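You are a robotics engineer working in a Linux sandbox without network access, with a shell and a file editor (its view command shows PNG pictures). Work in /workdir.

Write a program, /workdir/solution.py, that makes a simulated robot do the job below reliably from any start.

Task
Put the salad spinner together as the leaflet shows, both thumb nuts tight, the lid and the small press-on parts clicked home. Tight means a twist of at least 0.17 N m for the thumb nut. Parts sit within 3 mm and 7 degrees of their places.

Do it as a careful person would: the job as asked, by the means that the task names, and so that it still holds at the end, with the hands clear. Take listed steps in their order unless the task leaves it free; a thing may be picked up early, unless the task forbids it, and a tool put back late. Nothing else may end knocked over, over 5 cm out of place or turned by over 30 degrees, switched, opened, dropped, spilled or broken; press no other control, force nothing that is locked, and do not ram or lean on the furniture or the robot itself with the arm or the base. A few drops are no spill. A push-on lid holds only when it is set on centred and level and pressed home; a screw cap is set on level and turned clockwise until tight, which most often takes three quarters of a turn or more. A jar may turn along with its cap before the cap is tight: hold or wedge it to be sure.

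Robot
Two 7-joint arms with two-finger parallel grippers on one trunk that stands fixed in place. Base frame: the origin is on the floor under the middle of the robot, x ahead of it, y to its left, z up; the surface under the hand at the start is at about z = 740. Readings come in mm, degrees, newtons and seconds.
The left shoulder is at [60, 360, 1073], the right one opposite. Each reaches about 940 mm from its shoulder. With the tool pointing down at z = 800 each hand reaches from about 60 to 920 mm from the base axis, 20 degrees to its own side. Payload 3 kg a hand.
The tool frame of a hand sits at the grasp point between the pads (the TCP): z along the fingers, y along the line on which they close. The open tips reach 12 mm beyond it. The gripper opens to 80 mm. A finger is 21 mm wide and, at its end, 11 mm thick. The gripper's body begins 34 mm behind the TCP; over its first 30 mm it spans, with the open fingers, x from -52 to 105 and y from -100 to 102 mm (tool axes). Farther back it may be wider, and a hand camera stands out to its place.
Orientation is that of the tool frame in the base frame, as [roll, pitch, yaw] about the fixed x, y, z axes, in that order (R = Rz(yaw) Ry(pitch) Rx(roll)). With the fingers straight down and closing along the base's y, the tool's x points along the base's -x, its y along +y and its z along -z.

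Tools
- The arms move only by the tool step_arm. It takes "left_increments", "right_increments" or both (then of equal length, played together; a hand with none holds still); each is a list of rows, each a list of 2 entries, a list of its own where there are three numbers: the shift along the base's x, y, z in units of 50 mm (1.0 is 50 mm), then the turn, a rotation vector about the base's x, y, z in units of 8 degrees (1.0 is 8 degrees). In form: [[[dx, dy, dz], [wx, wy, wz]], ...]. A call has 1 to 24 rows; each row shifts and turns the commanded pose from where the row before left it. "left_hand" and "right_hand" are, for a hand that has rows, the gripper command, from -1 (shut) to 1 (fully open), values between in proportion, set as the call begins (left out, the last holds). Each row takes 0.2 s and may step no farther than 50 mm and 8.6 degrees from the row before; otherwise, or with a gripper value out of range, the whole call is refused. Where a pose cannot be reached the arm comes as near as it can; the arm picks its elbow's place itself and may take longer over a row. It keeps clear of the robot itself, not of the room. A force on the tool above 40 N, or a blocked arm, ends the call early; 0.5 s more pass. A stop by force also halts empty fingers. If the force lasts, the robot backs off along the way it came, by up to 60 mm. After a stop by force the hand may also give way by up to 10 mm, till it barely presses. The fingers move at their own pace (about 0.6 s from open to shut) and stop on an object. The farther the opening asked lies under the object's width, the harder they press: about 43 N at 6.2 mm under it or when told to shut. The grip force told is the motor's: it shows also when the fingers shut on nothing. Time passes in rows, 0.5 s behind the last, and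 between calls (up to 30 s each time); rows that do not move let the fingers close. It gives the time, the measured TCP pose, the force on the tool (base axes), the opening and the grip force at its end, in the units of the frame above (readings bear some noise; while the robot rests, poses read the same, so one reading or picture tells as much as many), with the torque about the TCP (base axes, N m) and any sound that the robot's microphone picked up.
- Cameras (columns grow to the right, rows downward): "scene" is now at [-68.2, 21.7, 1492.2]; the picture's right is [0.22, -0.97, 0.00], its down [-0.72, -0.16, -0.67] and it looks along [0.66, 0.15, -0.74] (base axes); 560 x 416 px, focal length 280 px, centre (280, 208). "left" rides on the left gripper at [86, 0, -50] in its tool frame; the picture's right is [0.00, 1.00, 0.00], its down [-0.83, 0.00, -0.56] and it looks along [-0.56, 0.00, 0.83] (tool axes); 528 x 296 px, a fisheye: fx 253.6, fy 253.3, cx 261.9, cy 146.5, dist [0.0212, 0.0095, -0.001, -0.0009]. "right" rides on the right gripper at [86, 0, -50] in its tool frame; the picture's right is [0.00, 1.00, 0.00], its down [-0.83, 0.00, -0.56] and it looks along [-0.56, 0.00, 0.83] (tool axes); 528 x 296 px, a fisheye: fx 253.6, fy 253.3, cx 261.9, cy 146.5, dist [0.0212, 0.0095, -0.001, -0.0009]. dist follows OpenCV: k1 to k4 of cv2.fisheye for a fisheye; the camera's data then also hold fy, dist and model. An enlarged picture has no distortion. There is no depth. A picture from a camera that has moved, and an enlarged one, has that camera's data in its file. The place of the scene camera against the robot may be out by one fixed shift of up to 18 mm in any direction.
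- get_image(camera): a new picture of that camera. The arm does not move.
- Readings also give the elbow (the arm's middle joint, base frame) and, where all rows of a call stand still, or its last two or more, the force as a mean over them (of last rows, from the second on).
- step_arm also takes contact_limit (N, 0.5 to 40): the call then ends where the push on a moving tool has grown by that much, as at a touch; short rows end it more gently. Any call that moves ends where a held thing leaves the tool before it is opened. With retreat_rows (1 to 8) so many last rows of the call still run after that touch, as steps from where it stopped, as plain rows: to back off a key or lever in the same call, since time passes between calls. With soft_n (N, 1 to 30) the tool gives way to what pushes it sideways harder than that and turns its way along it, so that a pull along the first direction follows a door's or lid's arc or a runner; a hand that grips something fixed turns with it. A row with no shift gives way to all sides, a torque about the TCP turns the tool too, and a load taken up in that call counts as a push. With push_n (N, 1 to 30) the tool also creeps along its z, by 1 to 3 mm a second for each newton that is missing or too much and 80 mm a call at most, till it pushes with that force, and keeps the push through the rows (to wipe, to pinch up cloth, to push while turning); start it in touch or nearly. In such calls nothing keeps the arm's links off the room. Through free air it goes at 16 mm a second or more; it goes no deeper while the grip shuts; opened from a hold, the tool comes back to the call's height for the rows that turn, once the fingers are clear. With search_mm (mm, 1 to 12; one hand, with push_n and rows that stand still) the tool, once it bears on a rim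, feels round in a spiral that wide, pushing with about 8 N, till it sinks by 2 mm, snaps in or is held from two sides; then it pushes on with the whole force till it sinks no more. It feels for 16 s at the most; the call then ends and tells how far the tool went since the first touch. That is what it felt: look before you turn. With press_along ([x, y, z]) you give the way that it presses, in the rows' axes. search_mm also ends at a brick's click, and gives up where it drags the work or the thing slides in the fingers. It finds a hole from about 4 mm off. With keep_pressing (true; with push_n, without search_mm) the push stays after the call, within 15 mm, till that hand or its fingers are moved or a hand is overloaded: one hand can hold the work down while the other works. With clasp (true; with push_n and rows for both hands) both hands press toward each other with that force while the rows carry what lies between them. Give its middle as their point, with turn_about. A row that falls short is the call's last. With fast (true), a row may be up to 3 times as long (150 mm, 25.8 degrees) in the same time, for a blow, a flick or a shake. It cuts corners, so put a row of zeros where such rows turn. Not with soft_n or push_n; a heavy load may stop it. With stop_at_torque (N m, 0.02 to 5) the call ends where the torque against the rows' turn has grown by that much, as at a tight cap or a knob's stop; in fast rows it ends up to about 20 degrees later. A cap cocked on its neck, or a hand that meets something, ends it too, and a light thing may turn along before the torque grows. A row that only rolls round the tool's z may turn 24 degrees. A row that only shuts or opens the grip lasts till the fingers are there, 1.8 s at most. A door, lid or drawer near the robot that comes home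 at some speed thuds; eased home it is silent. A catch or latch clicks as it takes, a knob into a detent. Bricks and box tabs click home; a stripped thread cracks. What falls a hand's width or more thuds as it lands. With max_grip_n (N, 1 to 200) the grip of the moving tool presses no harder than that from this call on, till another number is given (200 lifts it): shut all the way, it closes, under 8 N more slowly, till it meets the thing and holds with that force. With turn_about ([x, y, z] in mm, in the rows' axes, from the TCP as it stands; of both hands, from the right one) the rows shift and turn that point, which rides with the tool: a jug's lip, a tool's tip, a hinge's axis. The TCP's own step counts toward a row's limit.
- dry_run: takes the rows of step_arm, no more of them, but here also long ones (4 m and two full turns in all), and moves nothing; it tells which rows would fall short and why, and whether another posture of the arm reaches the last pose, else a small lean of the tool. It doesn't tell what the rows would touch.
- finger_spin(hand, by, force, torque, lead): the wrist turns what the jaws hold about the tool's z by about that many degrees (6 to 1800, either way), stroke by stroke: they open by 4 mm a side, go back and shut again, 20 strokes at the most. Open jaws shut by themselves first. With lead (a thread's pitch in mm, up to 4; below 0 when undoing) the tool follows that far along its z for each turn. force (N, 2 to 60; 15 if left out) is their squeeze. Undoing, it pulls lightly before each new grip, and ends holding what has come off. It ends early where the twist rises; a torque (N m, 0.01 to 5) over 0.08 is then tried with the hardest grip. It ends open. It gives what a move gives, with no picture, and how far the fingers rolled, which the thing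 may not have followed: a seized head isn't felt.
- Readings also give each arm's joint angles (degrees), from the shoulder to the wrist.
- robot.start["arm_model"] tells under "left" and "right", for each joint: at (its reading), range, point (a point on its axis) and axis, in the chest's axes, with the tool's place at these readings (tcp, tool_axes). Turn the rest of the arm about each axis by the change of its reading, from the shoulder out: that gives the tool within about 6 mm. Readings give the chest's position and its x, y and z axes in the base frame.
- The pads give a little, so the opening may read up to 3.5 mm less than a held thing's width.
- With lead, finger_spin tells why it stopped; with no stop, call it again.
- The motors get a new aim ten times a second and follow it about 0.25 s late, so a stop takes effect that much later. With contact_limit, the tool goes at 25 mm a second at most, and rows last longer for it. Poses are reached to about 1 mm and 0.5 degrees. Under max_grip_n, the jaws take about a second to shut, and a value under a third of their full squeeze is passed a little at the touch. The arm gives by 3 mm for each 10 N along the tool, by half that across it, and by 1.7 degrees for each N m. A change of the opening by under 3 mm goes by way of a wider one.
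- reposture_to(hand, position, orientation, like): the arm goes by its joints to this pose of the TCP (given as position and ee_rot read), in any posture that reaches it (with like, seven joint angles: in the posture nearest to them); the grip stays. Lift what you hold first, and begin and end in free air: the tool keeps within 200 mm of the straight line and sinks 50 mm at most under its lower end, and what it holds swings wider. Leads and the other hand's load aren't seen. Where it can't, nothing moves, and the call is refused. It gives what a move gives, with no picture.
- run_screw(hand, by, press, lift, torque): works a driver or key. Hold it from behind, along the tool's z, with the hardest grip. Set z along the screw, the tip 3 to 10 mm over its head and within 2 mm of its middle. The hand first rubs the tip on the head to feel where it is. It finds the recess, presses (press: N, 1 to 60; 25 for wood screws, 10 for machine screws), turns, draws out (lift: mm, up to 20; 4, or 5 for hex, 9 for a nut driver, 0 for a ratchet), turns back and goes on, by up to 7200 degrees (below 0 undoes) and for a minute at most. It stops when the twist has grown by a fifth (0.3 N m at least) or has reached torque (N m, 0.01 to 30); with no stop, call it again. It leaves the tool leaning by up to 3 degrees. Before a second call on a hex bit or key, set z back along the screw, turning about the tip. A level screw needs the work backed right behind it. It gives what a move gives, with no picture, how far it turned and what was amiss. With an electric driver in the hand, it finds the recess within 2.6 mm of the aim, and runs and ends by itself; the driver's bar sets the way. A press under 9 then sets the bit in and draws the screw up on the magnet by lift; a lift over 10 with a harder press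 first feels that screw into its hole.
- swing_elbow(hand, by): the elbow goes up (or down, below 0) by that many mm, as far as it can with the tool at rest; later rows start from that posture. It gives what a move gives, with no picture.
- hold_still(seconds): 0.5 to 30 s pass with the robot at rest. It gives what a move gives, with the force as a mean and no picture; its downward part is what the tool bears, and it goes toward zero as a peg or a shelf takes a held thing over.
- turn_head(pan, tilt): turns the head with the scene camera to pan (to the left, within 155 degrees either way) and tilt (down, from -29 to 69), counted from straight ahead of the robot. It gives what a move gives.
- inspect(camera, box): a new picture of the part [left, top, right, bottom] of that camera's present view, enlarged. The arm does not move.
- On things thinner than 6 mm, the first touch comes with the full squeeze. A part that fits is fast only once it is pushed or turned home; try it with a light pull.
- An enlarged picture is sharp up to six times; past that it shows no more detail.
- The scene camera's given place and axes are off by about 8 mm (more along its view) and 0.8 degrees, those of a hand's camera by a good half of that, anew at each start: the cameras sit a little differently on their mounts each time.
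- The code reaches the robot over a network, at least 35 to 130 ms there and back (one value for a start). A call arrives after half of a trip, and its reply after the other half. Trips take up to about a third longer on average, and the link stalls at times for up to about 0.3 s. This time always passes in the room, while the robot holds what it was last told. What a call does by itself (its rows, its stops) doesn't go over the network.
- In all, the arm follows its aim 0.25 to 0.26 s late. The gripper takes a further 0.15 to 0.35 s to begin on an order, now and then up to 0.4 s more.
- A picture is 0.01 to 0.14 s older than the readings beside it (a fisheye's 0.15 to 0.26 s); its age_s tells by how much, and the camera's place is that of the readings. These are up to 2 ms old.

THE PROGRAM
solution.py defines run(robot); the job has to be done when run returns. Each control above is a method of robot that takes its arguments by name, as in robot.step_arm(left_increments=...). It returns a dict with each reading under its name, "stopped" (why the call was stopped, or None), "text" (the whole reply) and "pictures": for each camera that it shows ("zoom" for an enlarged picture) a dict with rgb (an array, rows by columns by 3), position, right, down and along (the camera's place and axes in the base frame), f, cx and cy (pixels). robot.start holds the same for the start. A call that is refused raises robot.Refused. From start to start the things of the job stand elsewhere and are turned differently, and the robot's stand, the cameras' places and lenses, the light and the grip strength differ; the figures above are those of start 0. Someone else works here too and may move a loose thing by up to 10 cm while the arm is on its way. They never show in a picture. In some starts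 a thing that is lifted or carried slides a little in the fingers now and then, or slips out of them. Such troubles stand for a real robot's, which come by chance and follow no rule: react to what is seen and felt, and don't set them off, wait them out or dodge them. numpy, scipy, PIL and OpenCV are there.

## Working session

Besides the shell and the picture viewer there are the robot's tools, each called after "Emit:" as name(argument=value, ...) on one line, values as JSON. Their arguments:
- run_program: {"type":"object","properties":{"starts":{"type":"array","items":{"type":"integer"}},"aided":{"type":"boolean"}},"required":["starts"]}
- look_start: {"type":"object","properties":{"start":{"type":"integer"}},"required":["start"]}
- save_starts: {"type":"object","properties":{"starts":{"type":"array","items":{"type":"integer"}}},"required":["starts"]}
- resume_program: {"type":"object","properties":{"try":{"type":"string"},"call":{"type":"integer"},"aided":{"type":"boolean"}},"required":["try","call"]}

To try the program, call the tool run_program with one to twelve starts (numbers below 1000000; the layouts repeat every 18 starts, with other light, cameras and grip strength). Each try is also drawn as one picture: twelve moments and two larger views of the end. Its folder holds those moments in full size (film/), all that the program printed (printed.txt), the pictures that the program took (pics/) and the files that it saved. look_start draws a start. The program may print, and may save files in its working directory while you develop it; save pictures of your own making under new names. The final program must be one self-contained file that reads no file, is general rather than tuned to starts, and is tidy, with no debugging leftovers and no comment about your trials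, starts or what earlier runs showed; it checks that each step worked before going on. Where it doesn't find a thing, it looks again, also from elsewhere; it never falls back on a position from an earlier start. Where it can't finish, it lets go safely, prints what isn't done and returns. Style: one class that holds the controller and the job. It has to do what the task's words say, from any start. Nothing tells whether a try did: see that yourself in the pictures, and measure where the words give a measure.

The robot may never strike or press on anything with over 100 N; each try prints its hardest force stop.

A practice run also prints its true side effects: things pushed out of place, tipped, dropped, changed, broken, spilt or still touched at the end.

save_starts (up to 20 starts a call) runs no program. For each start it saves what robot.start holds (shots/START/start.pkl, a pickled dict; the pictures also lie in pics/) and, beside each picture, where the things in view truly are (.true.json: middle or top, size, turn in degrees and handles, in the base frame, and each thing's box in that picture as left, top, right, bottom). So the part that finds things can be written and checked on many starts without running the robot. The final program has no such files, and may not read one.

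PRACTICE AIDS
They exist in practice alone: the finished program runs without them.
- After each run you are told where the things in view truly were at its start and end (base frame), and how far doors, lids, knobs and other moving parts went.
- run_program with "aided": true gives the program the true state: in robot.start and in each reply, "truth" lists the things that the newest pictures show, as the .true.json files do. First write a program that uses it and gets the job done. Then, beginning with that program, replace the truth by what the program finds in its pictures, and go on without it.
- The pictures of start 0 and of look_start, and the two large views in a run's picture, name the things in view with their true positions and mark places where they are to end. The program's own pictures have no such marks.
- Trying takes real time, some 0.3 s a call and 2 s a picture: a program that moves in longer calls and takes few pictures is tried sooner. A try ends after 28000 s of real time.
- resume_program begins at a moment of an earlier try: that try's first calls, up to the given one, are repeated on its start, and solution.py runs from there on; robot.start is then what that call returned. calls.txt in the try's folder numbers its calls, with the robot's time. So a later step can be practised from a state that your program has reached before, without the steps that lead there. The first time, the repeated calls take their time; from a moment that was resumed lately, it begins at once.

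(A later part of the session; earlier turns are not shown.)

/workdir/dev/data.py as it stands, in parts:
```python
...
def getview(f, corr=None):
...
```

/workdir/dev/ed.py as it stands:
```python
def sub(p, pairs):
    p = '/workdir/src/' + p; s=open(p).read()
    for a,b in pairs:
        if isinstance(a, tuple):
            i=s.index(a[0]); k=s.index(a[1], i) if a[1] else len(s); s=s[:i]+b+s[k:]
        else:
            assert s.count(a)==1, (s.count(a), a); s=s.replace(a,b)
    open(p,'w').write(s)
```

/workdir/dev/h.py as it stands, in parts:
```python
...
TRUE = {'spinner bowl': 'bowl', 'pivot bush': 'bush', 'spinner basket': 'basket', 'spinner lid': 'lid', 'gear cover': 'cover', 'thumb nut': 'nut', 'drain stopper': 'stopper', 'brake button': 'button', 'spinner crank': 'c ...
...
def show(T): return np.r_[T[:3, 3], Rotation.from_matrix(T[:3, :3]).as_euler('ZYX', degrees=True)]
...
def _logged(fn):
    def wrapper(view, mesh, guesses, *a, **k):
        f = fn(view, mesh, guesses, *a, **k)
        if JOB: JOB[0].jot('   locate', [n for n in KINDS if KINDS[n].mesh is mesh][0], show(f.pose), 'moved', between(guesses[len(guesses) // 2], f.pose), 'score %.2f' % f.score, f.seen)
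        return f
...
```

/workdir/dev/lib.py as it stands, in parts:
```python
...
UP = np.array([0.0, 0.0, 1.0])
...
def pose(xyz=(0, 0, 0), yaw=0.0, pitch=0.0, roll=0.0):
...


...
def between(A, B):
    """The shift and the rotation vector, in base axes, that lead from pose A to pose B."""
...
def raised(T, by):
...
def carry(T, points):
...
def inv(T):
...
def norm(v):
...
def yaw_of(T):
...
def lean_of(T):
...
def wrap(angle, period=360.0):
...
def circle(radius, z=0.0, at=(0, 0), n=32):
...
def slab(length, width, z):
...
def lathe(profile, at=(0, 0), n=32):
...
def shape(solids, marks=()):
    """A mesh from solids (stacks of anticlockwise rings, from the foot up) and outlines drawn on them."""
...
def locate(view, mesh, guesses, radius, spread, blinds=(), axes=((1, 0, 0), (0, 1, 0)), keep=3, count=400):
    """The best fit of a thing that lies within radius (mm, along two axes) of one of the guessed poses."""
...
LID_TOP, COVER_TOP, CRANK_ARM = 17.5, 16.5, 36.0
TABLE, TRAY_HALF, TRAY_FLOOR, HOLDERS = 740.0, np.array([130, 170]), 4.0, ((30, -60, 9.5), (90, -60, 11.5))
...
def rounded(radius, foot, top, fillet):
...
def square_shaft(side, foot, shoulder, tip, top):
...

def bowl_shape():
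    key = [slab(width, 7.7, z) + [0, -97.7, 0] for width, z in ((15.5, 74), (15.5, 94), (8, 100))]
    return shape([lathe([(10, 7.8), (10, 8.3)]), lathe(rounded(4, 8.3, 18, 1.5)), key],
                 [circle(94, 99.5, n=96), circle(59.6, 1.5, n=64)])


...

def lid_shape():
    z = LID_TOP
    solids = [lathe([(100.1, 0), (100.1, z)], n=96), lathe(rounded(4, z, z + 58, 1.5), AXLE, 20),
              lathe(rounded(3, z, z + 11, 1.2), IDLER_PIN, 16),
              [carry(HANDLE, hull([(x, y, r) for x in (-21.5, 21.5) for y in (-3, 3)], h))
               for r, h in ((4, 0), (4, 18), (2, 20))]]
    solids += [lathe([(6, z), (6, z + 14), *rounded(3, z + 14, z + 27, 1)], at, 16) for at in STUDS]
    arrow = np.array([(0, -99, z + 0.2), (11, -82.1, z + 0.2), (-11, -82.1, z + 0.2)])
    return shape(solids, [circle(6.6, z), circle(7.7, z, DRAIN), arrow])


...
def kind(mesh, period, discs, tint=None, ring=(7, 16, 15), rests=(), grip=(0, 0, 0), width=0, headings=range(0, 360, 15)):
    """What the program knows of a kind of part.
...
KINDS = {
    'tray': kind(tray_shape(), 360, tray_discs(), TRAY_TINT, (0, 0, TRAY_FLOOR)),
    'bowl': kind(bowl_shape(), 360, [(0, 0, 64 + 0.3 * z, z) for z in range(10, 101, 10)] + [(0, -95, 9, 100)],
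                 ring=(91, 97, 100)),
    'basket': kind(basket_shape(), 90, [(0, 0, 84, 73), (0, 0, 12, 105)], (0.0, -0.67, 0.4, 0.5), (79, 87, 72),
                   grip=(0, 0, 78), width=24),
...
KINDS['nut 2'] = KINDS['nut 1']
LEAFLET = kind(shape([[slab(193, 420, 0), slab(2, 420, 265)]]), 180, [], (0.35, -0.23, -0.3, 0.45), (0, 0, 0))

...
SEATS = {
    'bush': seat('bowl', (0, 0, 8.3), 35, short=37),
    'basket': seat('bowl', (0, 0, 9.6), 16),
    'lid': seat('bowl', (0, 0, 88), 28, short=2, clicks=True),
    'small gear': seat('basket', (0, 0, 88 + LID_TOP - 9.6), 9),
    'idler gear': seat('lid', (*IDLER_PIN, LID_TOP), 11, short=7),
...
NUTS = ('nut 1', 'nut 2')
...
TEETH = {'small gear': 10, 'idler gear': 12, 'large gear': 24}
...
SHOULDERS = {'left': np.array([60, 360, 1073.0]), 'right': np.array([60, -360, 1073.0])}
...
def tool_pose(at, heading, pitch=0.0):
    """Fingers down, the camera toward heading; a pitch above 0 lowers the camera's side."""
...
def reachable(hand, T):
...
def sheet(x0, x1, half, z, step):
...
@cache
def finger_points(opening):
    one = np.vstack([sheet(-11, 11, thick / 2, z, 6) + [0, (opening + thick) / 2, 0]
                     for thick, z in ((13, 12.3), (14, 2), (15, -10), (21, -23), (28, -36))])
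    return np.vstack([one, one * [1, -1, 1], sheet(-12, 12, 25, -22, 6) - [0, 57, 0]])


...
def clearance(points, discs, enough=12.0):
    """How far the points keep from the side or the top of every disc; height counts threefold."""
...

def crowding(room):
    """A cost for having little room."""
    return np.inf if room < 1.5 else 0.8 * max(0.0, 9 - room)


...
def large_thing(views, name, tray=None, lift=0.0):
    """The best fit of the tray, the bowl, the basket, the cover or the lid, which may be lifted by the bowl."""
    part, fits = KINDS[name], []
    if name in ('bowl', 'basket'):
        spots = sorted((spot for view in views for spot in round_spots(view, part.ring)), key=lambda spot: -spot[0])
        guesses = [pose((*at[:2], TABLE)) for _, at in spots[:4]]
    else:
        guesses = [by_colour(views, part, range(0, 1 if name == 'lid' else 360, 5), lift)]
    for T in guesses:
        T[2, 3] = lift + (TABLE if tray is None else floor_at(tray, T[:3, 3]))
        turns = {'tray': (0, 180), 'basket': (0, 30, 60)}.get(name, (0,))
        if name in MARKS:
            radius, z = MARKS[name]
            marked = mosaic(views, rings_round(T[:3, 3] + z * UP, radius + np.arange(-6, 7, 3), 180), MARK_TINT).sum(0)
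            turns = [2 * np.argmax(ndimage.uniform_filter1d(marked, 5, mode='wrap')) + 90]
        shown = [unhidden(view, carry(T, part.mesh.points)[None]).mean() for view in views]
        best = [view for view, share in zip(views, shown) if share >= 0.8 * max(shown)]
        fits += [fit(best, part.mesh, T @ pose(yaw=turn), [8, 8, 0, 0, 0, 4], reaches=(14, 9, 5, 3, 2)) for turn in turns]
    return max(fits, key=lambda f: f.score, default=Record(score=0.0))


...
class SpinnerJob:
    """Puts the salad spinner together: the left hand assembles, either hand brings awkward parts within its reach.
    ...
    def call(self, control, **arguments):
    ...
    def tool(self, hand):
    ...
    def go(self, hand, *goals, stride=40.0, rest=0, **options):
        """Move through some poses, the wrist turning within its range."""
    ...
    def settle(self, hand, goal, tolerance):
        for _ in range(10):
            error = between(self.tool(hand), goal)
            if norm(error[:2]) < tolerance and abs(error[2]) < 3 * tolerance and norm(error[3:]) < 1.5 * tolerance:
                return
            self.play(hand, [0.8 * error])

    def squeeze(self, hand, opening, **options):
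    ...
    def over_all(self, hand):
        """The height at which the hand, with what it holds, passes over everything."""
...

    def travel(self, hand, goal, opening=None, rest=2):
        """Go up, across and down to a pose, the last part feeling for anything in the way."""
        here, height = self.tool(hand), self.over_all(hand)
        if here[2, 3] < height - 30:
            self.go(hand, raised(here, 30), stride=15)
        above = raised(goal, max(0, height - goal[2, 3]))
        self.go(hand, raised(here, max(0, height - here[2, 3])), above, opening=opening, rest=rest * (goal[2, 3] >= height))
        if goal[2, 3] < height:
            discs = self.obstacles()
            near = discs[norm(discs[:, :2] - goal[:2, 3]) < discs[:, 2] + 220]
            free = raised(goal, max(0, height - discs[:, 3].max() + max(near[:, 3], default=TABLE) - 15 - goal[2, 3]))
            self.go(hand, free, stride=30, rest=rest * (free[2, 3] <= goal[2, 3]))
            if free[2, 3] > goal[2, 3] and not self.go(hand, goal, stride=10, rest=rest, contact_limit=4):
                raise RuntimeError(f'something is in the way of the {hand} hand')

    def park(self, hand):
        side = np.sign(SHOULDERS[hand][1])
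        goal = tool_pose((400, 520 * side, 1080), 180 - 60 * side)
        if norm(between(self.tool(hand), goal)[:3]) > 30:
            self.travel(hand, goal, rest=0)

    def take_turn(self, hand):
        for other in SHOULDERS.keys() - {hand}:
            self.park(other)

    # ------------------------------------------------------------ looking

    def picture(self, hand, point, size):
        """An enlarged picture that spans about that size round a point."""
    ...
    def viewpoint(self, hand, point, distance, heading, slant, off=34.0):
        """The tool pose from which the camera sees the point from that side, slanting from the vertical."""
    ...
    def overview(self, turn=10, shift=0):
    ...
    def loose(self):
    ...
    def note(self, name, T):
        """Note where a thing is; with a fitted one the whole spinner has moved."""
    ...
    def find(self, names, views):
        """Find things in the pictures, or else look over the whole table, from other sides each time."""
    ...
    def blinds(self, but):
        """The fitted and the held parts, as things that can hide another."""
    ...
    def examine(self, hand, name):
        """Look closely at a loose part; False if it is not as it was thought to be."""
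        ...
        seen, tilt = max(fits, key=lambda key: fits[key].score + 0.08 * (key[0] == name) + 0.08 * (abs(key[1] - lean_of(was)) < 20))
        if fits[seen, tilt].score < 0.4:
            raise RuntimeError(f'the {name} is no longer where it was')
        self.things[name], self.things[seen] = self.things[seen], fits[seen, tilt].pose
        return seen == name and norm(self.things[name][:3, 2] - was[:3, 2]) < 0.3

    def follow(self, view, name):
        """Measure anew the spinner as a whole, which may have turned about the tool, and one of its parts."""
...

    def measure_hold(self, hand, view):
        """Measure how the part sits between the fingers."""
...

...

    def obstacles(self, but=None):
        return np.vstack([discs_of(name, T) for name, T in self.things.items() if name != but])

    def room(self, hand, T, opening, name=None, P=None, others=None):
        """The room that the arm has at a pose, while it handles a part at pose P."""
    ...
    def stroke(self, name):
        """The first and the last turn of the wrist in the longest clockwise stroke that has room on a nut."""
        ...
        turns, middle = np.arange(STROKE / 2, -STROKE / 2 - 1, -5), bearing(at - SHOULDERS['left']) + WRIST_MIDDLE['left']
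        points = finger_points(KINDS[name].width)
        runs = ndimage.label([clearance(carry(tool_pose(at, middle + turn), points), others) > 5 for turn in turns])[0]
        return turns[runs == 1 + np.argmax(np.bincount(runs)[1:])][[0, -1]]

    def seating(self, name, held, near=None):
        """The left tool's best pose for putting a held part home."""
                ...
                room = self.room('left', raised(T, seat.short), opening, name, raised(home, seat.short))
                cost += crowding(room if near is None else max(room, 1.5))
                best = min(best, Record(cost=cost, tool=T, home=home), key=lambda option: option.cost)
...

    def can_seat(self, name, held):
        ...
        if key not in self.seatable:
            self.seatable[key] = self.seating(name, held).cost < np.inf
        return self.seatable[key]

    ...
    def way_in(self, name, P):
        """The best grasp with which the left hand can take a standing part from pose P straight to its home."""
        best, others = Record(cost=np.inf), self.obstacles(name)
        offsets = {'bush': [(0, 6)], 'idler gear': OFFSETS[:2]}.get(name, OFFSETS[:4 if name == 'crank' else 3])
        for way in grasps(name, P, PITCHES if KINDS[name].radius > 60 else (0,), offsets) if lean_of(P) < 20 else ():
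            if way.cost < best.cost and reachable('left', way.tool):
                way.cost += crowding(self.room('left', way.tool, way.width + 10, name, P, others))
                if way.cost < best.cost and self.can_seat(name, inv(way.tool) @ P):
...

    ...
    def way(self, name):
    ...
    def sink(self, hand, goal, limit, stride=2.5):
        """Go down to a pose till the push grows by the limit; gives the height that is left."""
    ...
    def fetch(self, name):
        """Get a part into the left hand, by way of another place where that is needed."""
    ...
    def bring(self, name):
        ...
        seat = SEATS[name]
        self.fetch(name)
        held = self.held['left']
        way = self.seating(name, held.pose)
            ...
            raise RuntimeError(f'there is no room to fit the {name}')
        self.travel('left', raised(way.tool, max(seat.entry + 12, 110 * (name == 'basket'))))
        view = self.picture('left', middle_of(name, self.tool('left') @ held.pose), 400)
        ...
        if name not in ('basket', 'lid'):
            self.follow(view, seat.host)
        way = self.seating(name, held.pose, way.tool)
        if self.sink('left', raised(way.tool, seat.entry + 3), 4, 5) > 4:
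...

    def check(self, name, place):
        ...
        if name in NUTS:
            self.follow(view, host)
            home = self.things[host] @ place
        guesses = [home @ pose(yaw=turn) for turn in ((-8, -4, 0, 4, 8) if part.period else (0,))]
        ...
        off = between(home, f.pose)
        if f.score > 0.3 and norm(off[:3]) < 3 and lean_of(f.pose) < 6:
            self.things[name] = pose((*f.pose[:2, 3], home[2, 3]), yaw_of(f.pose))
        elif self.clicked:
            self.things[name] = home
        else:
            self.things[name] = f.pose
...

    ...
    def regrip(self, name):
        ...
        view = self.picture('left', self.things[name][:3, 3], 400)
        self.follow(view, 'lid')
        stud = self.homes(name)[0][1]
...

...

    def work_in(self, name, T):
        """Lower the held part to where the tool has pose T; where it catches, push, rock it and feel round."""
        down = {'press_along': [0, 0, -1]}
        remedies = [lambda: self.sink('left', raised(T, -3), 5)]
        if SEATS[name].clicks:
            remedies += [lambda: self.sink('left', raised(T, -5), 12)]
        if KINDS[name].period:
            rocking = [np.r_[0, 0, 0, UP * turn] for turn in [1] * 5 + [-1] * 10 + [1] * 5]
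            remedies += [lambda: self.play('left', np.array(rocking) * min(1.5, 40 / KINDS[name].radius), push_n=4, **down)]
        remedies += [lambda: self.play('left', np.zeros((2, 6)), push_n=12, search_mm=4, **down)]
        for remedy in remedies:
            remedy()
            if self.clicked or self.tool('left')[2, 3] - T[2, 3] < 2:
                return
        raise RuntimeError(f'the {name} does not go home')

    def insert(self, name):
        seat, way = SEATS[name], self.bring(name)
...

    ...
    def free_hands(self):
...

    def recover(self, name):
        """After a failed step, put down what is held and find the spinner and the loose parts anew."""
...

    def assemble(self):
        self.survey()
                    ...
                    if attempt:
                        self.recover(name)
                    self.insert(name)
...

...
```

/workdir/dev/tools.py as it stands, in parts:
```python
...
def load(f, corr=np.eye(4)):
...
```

View /workdir/v/m.png

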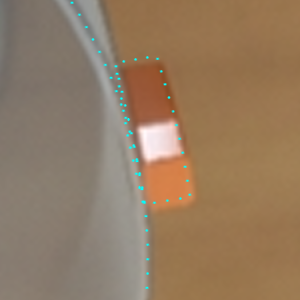

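```bash
cd /workdir/dev; python - <<'EOF'
from ed import sub
sub('b_parts.py', [
(("def bowl_shape():", "def lid_shape():"), '''def bowl_shape(floor=True):
    key = [slab(width, 7.7, z) + [0, -97.7, 0] for width, z in ((15.5, 74), (15.5, 94), (8, 100))]
    pivot = [lathe([(10, 7.8), (10, 8.3)]), lathe(rounded(4, 8.3, 18, 1.5))]
    return shape([key, *pivot * floor], [circle(94, 99.5, n=96), *[circle(59.6, 1.5, n=64)] * floor])


def basket_shape():
    column = [(12, 45), (12, 79.5), (9.5, 82.3), (6.2, 82.3), (6.2, 93), (4.7, 94), (4.7, 101.3), (2.6, 104.3)]
    return shape([lathe(column)], [circle(80.8, 72.2, n=96), circle(84, 72.2, n=96)])


'''),
("'basket': kind(basket_shape(), 90,", "'basket': kind(basket_shape(), 0,"),
("LEAFLET = kind(", """DETAILS = {'bowl': (bowl_shape(floor=False), range(-12, 13, 3)),
           'basket': (shape([square_shaft(7.8, 95.9, 101.3, 4.4, 104.3)]), range(-45, 45, 6)),
           'large gear': (shape([square_shaft(14.8, 32.2, 46, 11, 48.4)]), range(-45, 45, 6))}
LEAFLET = kind("""),
("""def crowding(room):
    \"\"\"A cost for having little room.\"\"\"
    return np.inf if room < 1.5 else 0.8 * max(0.0, 9 - room)""", """def crowding(room, least=1.5):
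    \"\"\"A cost for having little room.\"\"\"
    return np.inf if room < least else 0.8 * max(0.0, 9 - room) + 10 * max(0.0, 1.5 - room)"""),
])
sub('c_survey.py', [
("turns = {'tray': (0, 180), 'basket': (0, 30, 60)}.get(name, (0,))", "turns = (0, 180) if name == 'tray' else (0,)"),
("turns = [2 * np.argmax(ndimage.uniform_filter1d(marked, 5, mode='wrap')) + 90]", "turns = 2 * np.argmax(ndimage.uniform_filter1d(marked, 5, mode='wrap')) + np.array([85, 90, 95])"),
])
sub('d_job.py', [
("            self.play(hand, [0.8 * error])\n", "            rows = int(max(norm(error[:3]) / 40, norm(error[3:]) / 8)) + 1\n            self.play(hand, [(0.8 if rows == 1 else 1 / rows) * error] * rows)\n"),
("""        if goal[2, 3] < height:
            discs = self.obstacles()
""", """        self.lift_elbow(hand)
        if goal[2, 3] < height:
            if norm(between(self.tool(hand), above)[:3]) > 20:
                raise RuntimeError(f'the {hand} arm fell short')
            discs = self.obstacles()
"""),
("    def travel(self, hand, goal", '''    def lift_elbow(self, hand):
        """Bring the elbow back up where it has swung aside, which would lead the arm to a joint's limit."""
        for _ in range(3):
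            if 20 < abs(self.now[hand + '_joint angles'][2]) < 90:
                with suppress(RuntimeError):
                    self.call('swing_elbow', hand=hand, by=200)

    def travel(self, hand, goal'''),
(("    def park(self, hand):", "    def take_turn"), '''    def park(self, hand):
        side = np.sign(SHOULDERS[hand][1])
        goal = tool_pose((600, 620 * side, 1090), 180 - 90 * side)
        if norm(between(self.tool(hand), goal)[:3]) > 30:
            self.travel(hand, goal, rest=0)
        if norm(between(self.tool(hand), goal)[:3]) > 30 or abs(self.now[hand + '_joint angles'][2]) > 90:
            self.go(hand, raised(self.tool(hand), 1090 - self.tool(hand)[2, 3]))
            self.call('reposture_to', hand=hand, position=goal[:3, 3].tolist(), orientation=[180, 0, float(yaw_of(goal))],
                      like=[-25 * float(side), 10, 0, 105, 0, 65, -45])
            self.lift_elbow(hand)

'''),
("        return seen == name and norm(self.things[name][:3, 2] - was[:3, 2]) < 0.3\n",
 "        turned = wrap(yaw_of(self.things[name]) - yaw_of(was), 360 / TEETH.get(name, 1)) * bool(part.period)\n        return seen == name and norm(self.things[name][:3, 2] - was[:3, 2]) < 0.3 and abs(turned) < 8\n"),
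(("    def follow(self, view, name):", "    def measure_hold"), '''    def follow(self, view):
        """Measure anew the spinner as a whole, which may have turned about the tool."""
        frame, pivot, best = self.frame, pose(self.now['left_position']), Record(score=0.0)
        for turns, radius, margin in (((0,), 8, 0.0), (range(-90, 21, 6), 14, 0.08))[:1 + (frame == 'lid')]:
            if best.score < 0.65:
                guesses = [pivot @ pose(yaw=turn) @ inv(pivot) @ self.things[frame] for turn in turns]
                f = locate(view, KINDS[frame].mesh, guesses, radius, [3, 3, 0, 0, 0, 3], self.blinds(frame), keep=2)
                best = f if f.score > best.score + margin else best
        if best.score < (0.4 if frame == 'lid' else 0.25):
            raise RuntimeError('the spinner is no longer where it was')
        self.note(frame, best.pose)

    def measure_seat(self, view, host):
        """Measure the key, the square or the pin that a part is to go on."""
        mesh, turns = DETAILS.get(host, (KINDS[host].mesh, range(-32, 33, 4)))
        play, guesses = 3 if host == 'bowl' else 0.5, [self.things[host] @ pose(yaw=turn) for turn in turns]
        f = locate(view, mesh, guesses, play + 0.5, [play, play, 0, 0, 0, 4], self.blinds(host), keep=4)
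        if host == 'bowl':
            if f.score < 0.3:
                raise RuntimeError('the bowl is no longer where it was')
            self.note(host, f.pose)
        elif f.score > 0.3:
            self.things[host] = f.pose

    def sight_key(self):
        """Look at the bowl's key from close by, for the lid will hide it."""
        point = carry(self.things['bowl'], (0, -15, 100))
        headings = sorted(yaw_of(self.things['bowl']) - 90 + np.arange(0, 360, 30), key=glare)
        poses = [self.viewpoint('left', point, 215, heading, 18) for heading in headings]
        self.take_turn('left')
        self.travel('left', next(T for T in poses if reachable('left', T) and self.room('left', T, 80) > 5), 80)
        self.measure_seat(self.picture('left', point, 400), 'bowl')

'''),
("clearance(carry(tool_pose(at, middle + turn), points), others) > 5 for turn in turns])[0]", "clearance(carry(tool_pose(at, middle + turn), points), others) > 6 for turn in turns])[0]"),
("        points = finger_points(KINDS[name].width)\n", "        points = SLIDE\n"),
("def seating(self, name, held, near=None):", "def seating(self, name, held, near=None, least=-np.inf):"),
("cost += crowding(room if near is None else max(room, 1.5))", "cost += crowding(room, least)"),
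("self.seating(name, held).cost < np.inf", "self.seating(name, held, least=1.5).cost < np.inf"),
("            self.travel('left', raised(way.tool, max(seat.entry + 12, 110 * (name == 'basket'))))" [4:], "        self.travel('left', raised(way.tool, {'basket': 110, 'small gear': 36, 'crank': 54}.get(name, seat.entry + 12)))"),
("""            self.follow(view, seat.host)
""", """            self.follow(view)
        if seat.host not in ('bowl', 'lid', 'cover'):
            self.measure_seat(view, seat.host)
"""),
("        self.fetch(name)\n        held = self.held['left']", "        if name == 'lid':\n            self.sight_key()\n        self.fetch(name)\n        held = self.held['left']"),
("            self.follow(view, host)\n", "            self.follow(view)\n"),
("self.follow(view, 'lid')", "self.follow(view)"),
("norm(off[:3]) < 3 and lean_of(f.pose) < 6:", "norm(off[:3]) < 4.5 and lean_of(f.pose) < 6 and name != 'lid':"),
("""        elif self.clicked:
            self.things[name] = home
""", """        elif self.clicked:
            self.things[name] = f.pose @ pose((0, 0, -off[2])) if name == 'lid' and f.score > 0.5 else home
"""),
(("    def work_in(self, name, T):", "    def insert(self, name):"), '''    def work_in(self, name, T):
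        """Lower the held part till the tool has pose T; where it catches, feel for the hole or rock the part."""
        seat, down = SEATS[name], {'press_along': [0, 0, -1]}
        for limit in (5, 10, 10, 10, 10):
            left = self.sink('left', raised(T, -3), limit, 4) - 3
            if self.clicked or left < 3:
                return
            if limit > 5 and left > seat.entry - seat.short - 3:
                self.play('left', np.zeros((2, 6)), push_n=8, search_mm=3, **down)
            if limit > 5 and name in (*TEETH, 'crank'):
                self.play('left', np.outer([2] * 4 + [-2] * 8 + [2] * 4, np.r_[0, 0, 0, UP]), push_n=5, **down)
        raise RuntimeError(f'the {name} does not go home')

'''),
])
sub('d_job.py', [
("        points = SLIDE\n", ""),
("middle + turn), points), others)", "middle + turn), SLIDE), others)"),
("""        if f.score > 0.3 and norm(off[:3]) < 4.5 and lean_of(f.pose) < 6 and name != 'lid':
""", """        if f.score > 0.3 and norm(off[:3]) < 4.5 and lean_of(f.pose) < 6 and (self.clicked or name != 'lid'):
"""),
("f.pose @ pose((0, 0, -off[2])) if name == 'lid' and f.score > 0.5 else home", "home"),
("way.cost += crowding(self.room('left', way.tool, way.width + 10, name, P, others))", "way.cost += crowding(self.room('left', way.tool, None if in_bowl else way.width + 10, name, P, others))"),
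("        best, others = Record(cost=np.inf), self.obstacles(name)\n", "        best, others, in_bowl = Record(cost=np.inf), self.obstacles(name), name == 'basket' and self.on_spinner(P)\n"),
("    def obstacles(self, but=None):", "    def on_spinner(self, P):\n        return norm((P - self.things['bowl'])[:2, 3]) < 100 and P[2, 3] > TABLE + 5\n\n    def obstacles(self, but=None):"),
(("    def recover(self, name):", "    def assemble(self):"), '''    def recover(self, name, thorough):
        """After a failed step, put down what is held and find the spinner and the loose parts anew."""
        if name in self.things and self.on_spinner(self.things[name]):
            if not thorough:
                return
            self.fetch(name)
        self.free_hands()
        self.find([self.frame, *self.loose()], self.overview())

'''),
("self.recover(name)", "self.recover(name, thorough=attempt % 2 == 0 or name == 'lid')"),
])
sub('b_parts.py', [
("    return np.vstack([one, one * [1, -1, 1], sheet(-12, 12, 25, -22, 6) - [0, 57, 0]])", "    return np.vstack([one, one * [1, -1, 1], SLIDE])"),
("\n\n\n@cache\ndef finger_points", "\nSLIDE = sheet(-12, 12, 25, -22, 6) - [0, 57, 0]\n\n\n@cache\ndef finger_points"),
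])
EOF
sed -i "s/\[n for n in KINDS if KINDS\[n\].mesh is mesh\]\[0\]/([n for n in KINDS if KINDS[n].mesh is mesh] + ['detail ' + n for n in DETAILS if DETAILS[n][0] is mesh])[0]/" h.py
sed -i "s/if JOB: JOB/if JOB and (f.score > 0.3 or len(guesses) < 20): JOB/" h.py
export OMP_NUM_THREADS=1 OPENBLAS_NUM_THREADS=1; python build.py; cat > t17.py <<'EOF'
from data import *
import lib
def J(f):
    p = pickle.load(open(f, 'rb')); j = SpinnerJob.__new__(SpinnerJob); j.__dict__.update(p['job']); j.now = p['state']; return j, getview(f), p
def tr(p, n): return [(t['centre'], t['yaw']) for t in p['truth'] if TRUE.get(t['name'], t['name']) == n]
if __name__ == '__main__':
  for r in sorted(glob.glob('/workdir/runs/037_*')):
    for f in sorted(glob.glob(r + '/p????.pkl')):
        j, v, p = J(f)
        if 'left' in j.held and j.held['left'].name == 'small gear' and p['hand'] == 'left':
            j.measure_hold('left', v); j.follow(v); m, turns = DETAILS['basket']
            g = locate(v, m, [j.things['basket'] @ pose(yaw=t) for t in turns], 1, [.5, .5, 0, 0, 0, 4], j.blinds('basket'), keep=4); print(f[14:], show(g.pose), round(g.score, 2), g.seen, tr(p, 'basket'))
        if j.fitted == ['bowl', 'bush'] and not j.held and j.now['left_position'][2] > 860 and j.on_spinner(j.things['basket']):
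            m, turns = DETAILS['bowl']
            g = locate(v, m, [j.things['bowl'] @ pose(yaw=t) for t in turns], 3.5, [3, 3, 0, 0, 0, 4], keep=4); print(f[14:], 'bowl', show(g.pose), round(g.score, 2), g.seen, tr(p, 'bowl'))
EOF
timeout 300 python t17.py
```

```text
037_start0/p0108.pkl bowl [560.62 288.77 740.    85.55   0.     0.  ] 0.77 288 [([566.0, 288.0, 790.0], 83.0)]
037_start0/p0160.pkl [562.67 289.45 749.6  -27.81   0.     0.  ] 0.75 400 [([562.0, 289.0, 802.0], -119.0)]
037_start11/p0085.pkl bowl [675.77 222.03 740.     4.14   0.     0.  ] 0.7 335 [([677.0, 218.0, 790.0], 3.0)]
037_start13/p0087.pkl bowl [576.51 295.94 740.   -97.61   0.     0.  ] 0.57 341 [([574.0, 295.0, 790.0], -97.0)]
037_start13/p0125.pkl [578.81 295.17 749.6  -24.15   0.     0.  ] 0.75 400 [([579.0, 294.0, 802.0], -21.0)]
037_start17/p0107.pkl bowl [ 630.01  270.42  740.   -134.74    0.      0.  ] 0.61 369 [([626.0, 274.0, 790.0], -125.0)]
037_start17/p0110.pkl bowl [ 628.66  271.54  740.   -136.75    0.      0.  ] 0.0 0 [([626.0, 274.0, 790.0], -125.0)]
037_start17/p0112.pkl bowl [ 628.66  271.54  740.   -136.75    0.      0.  ] 0.0 0 [([626.0, 274.0, 790.0], -125.0)]
037_start17/p0114.pkl bowl [ 628.66  271.54  740.   -136.75    0.      0.  ] 0.0 0 [([626.0, 274.0, 790.0], -125.0)]
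037_start17/p0116.pkl bowl [ 628.66  271.54  740.   -136.75    0.      0.  ] 0.0 0 [([626.0, 274.0, 790.0], -125.0)]
037_start17/p0119.pkl bowl [ 629.85  272.44  740.   -136.44    0.      0.  ] 0.72 393 [([626.0, 274.0, 790.0], -125.0)]
037_start17/p0121.pkl bowl [ 628.33  272.    740.   -119.      0.      0.  ] 0.73 359 [([626.0, 274.0, 790.0], -125.0)]
037_start17/p0123.pkl bowl [ 628.1   270.11  740.   -112.71    0.      0.  ] 0.8 215 [([626.0, 274.0, 790.0], -125.0)]
037_start17/p0125.pkl bowl [ 628.46  271.34  740.   -125.45    0.      0.  ] 0.69 400 [([626.0, 274.0, 790.0], -125.0)]
037_start17/p0127.pkl bowl [ 628.66  271.54  740.   -136.75    0.      0.  ] 0.0 0 [([626.0, 274.0, 790.0], -125.0)]
037_start17/p0129.pkl bowl [ 628.66  271.54  740.   -136.75    0.      0.  ] 0.0 0 [([626.0, 274.0, 790.0], -125.0)]
037_start2/p0103.pkl bowl [647.39 186.55 740.   -89.94   0.     0.  ] 0.62 353 [([645.0, 186.0, 790.0], -90.0)]
037_start2/p0151.pkl [648.21 186.43 749.6   22.33   0.     0.  ] 0.76 400 [([648.0, 186.0, 802.0], -67.0)]
037_start4/p0091.pkl bowl [709.91 192.88 740.   175.54   0.     0.  ] 0.62 330 [([710.0, 198.0, 790.0], 175.0)]
037_start4/p0129.pkl [708.28 193.86 749.6  -13.99   0.     0.  ] 0.74 400 [([708.0, 194.0, 802.0], -18.0)]
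```

```bash
cd /workdir/dev; python - <<'EOF'
from ed import sub
sub('d_job.py', [
("""        if fits[seen, tilt].score < 0.4:
""", """        if fits[seen, tilt].score < 0.4:
            del self.things[name]
"""),
])
EOF
export OMP_NUM_THREADS=1 OPENBLAS_NUM_THREADS=1; python build.py h.py e10.py; python -m pyflakes lib.py 2>/dev/null | head; cat > t18.py <<'EOF'
from t17 import *
j, v, p = J('/workdir/runs/037_start4/p0129.pkl'); j.seatable = {}
j.things['cover'] = j.things['lid'] @ pose((0, 0, LID_TOP))
for n in NUTS: print(j.stroke(n), show(j.seating(n, inv(tool_pose((0, 0, 15.5), 0))).tool))
for f in sorted(glob.glob('/workdir/runs/037_*/s*.pkl')):
    j.__dict__.update(pickle.load(open(f, 'rb')))
    if j.fitted[-1] == 'basket':
        point = carry(j.things['bowl'], (0, -15, 100)); poses = [j.viewpoint('left', point, 215, h, 18) for h in sorted(yaw_of(j.things['bowl']) - 90 + np.arange(0, 360, 30), key=glare)]
        ok = [T for T in poses if reachable('left', T) and j.room('left', T, 80) > 5]; print(len(ok), show(ok[0]), j.over_all('left'))
EOF
timeout 200 python t18.py | uniq
```

```text
[ 135. -135.] [ 760.16  186.48  877.5  -107.19    0.   -180.  ]
[ -15. -135.] [690.52 241.63 877.5  102.81   0.   180.  ]
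10 [574.61 286.8  972.9   -7.53 -16.   180.  ] 899.6
10 [674.1  207.16 972.64  -2.8  -16.   180.  ] 899.6
10 [674.1  207.16 972.64  -2.8  -16.   180.  ] 953.2985275680262
10 [674.1  207.16 972.64  -2.8  -16.   180.  ] 953.3664472129132
10 [674.1  207.16 972.64  -2.8  -16.   180.  ] 953.4444173927527
10 [674.1  207.16 972.64  -2.8  -16.   180.  ] 953.6755154851132
10 [674.1  207.16 972.64  -2.8  -16.   180.  ] 953.4751613990696
10 [561.03 297.67 972.91  -7.46 -16.   180.  ] 899.6
9 [630.84 186.35 972.86   0.02 -16.   180.  ] 899.6
10 [710.01 205.5  972.85  84.76 -16.   180.  ] 899.6
```

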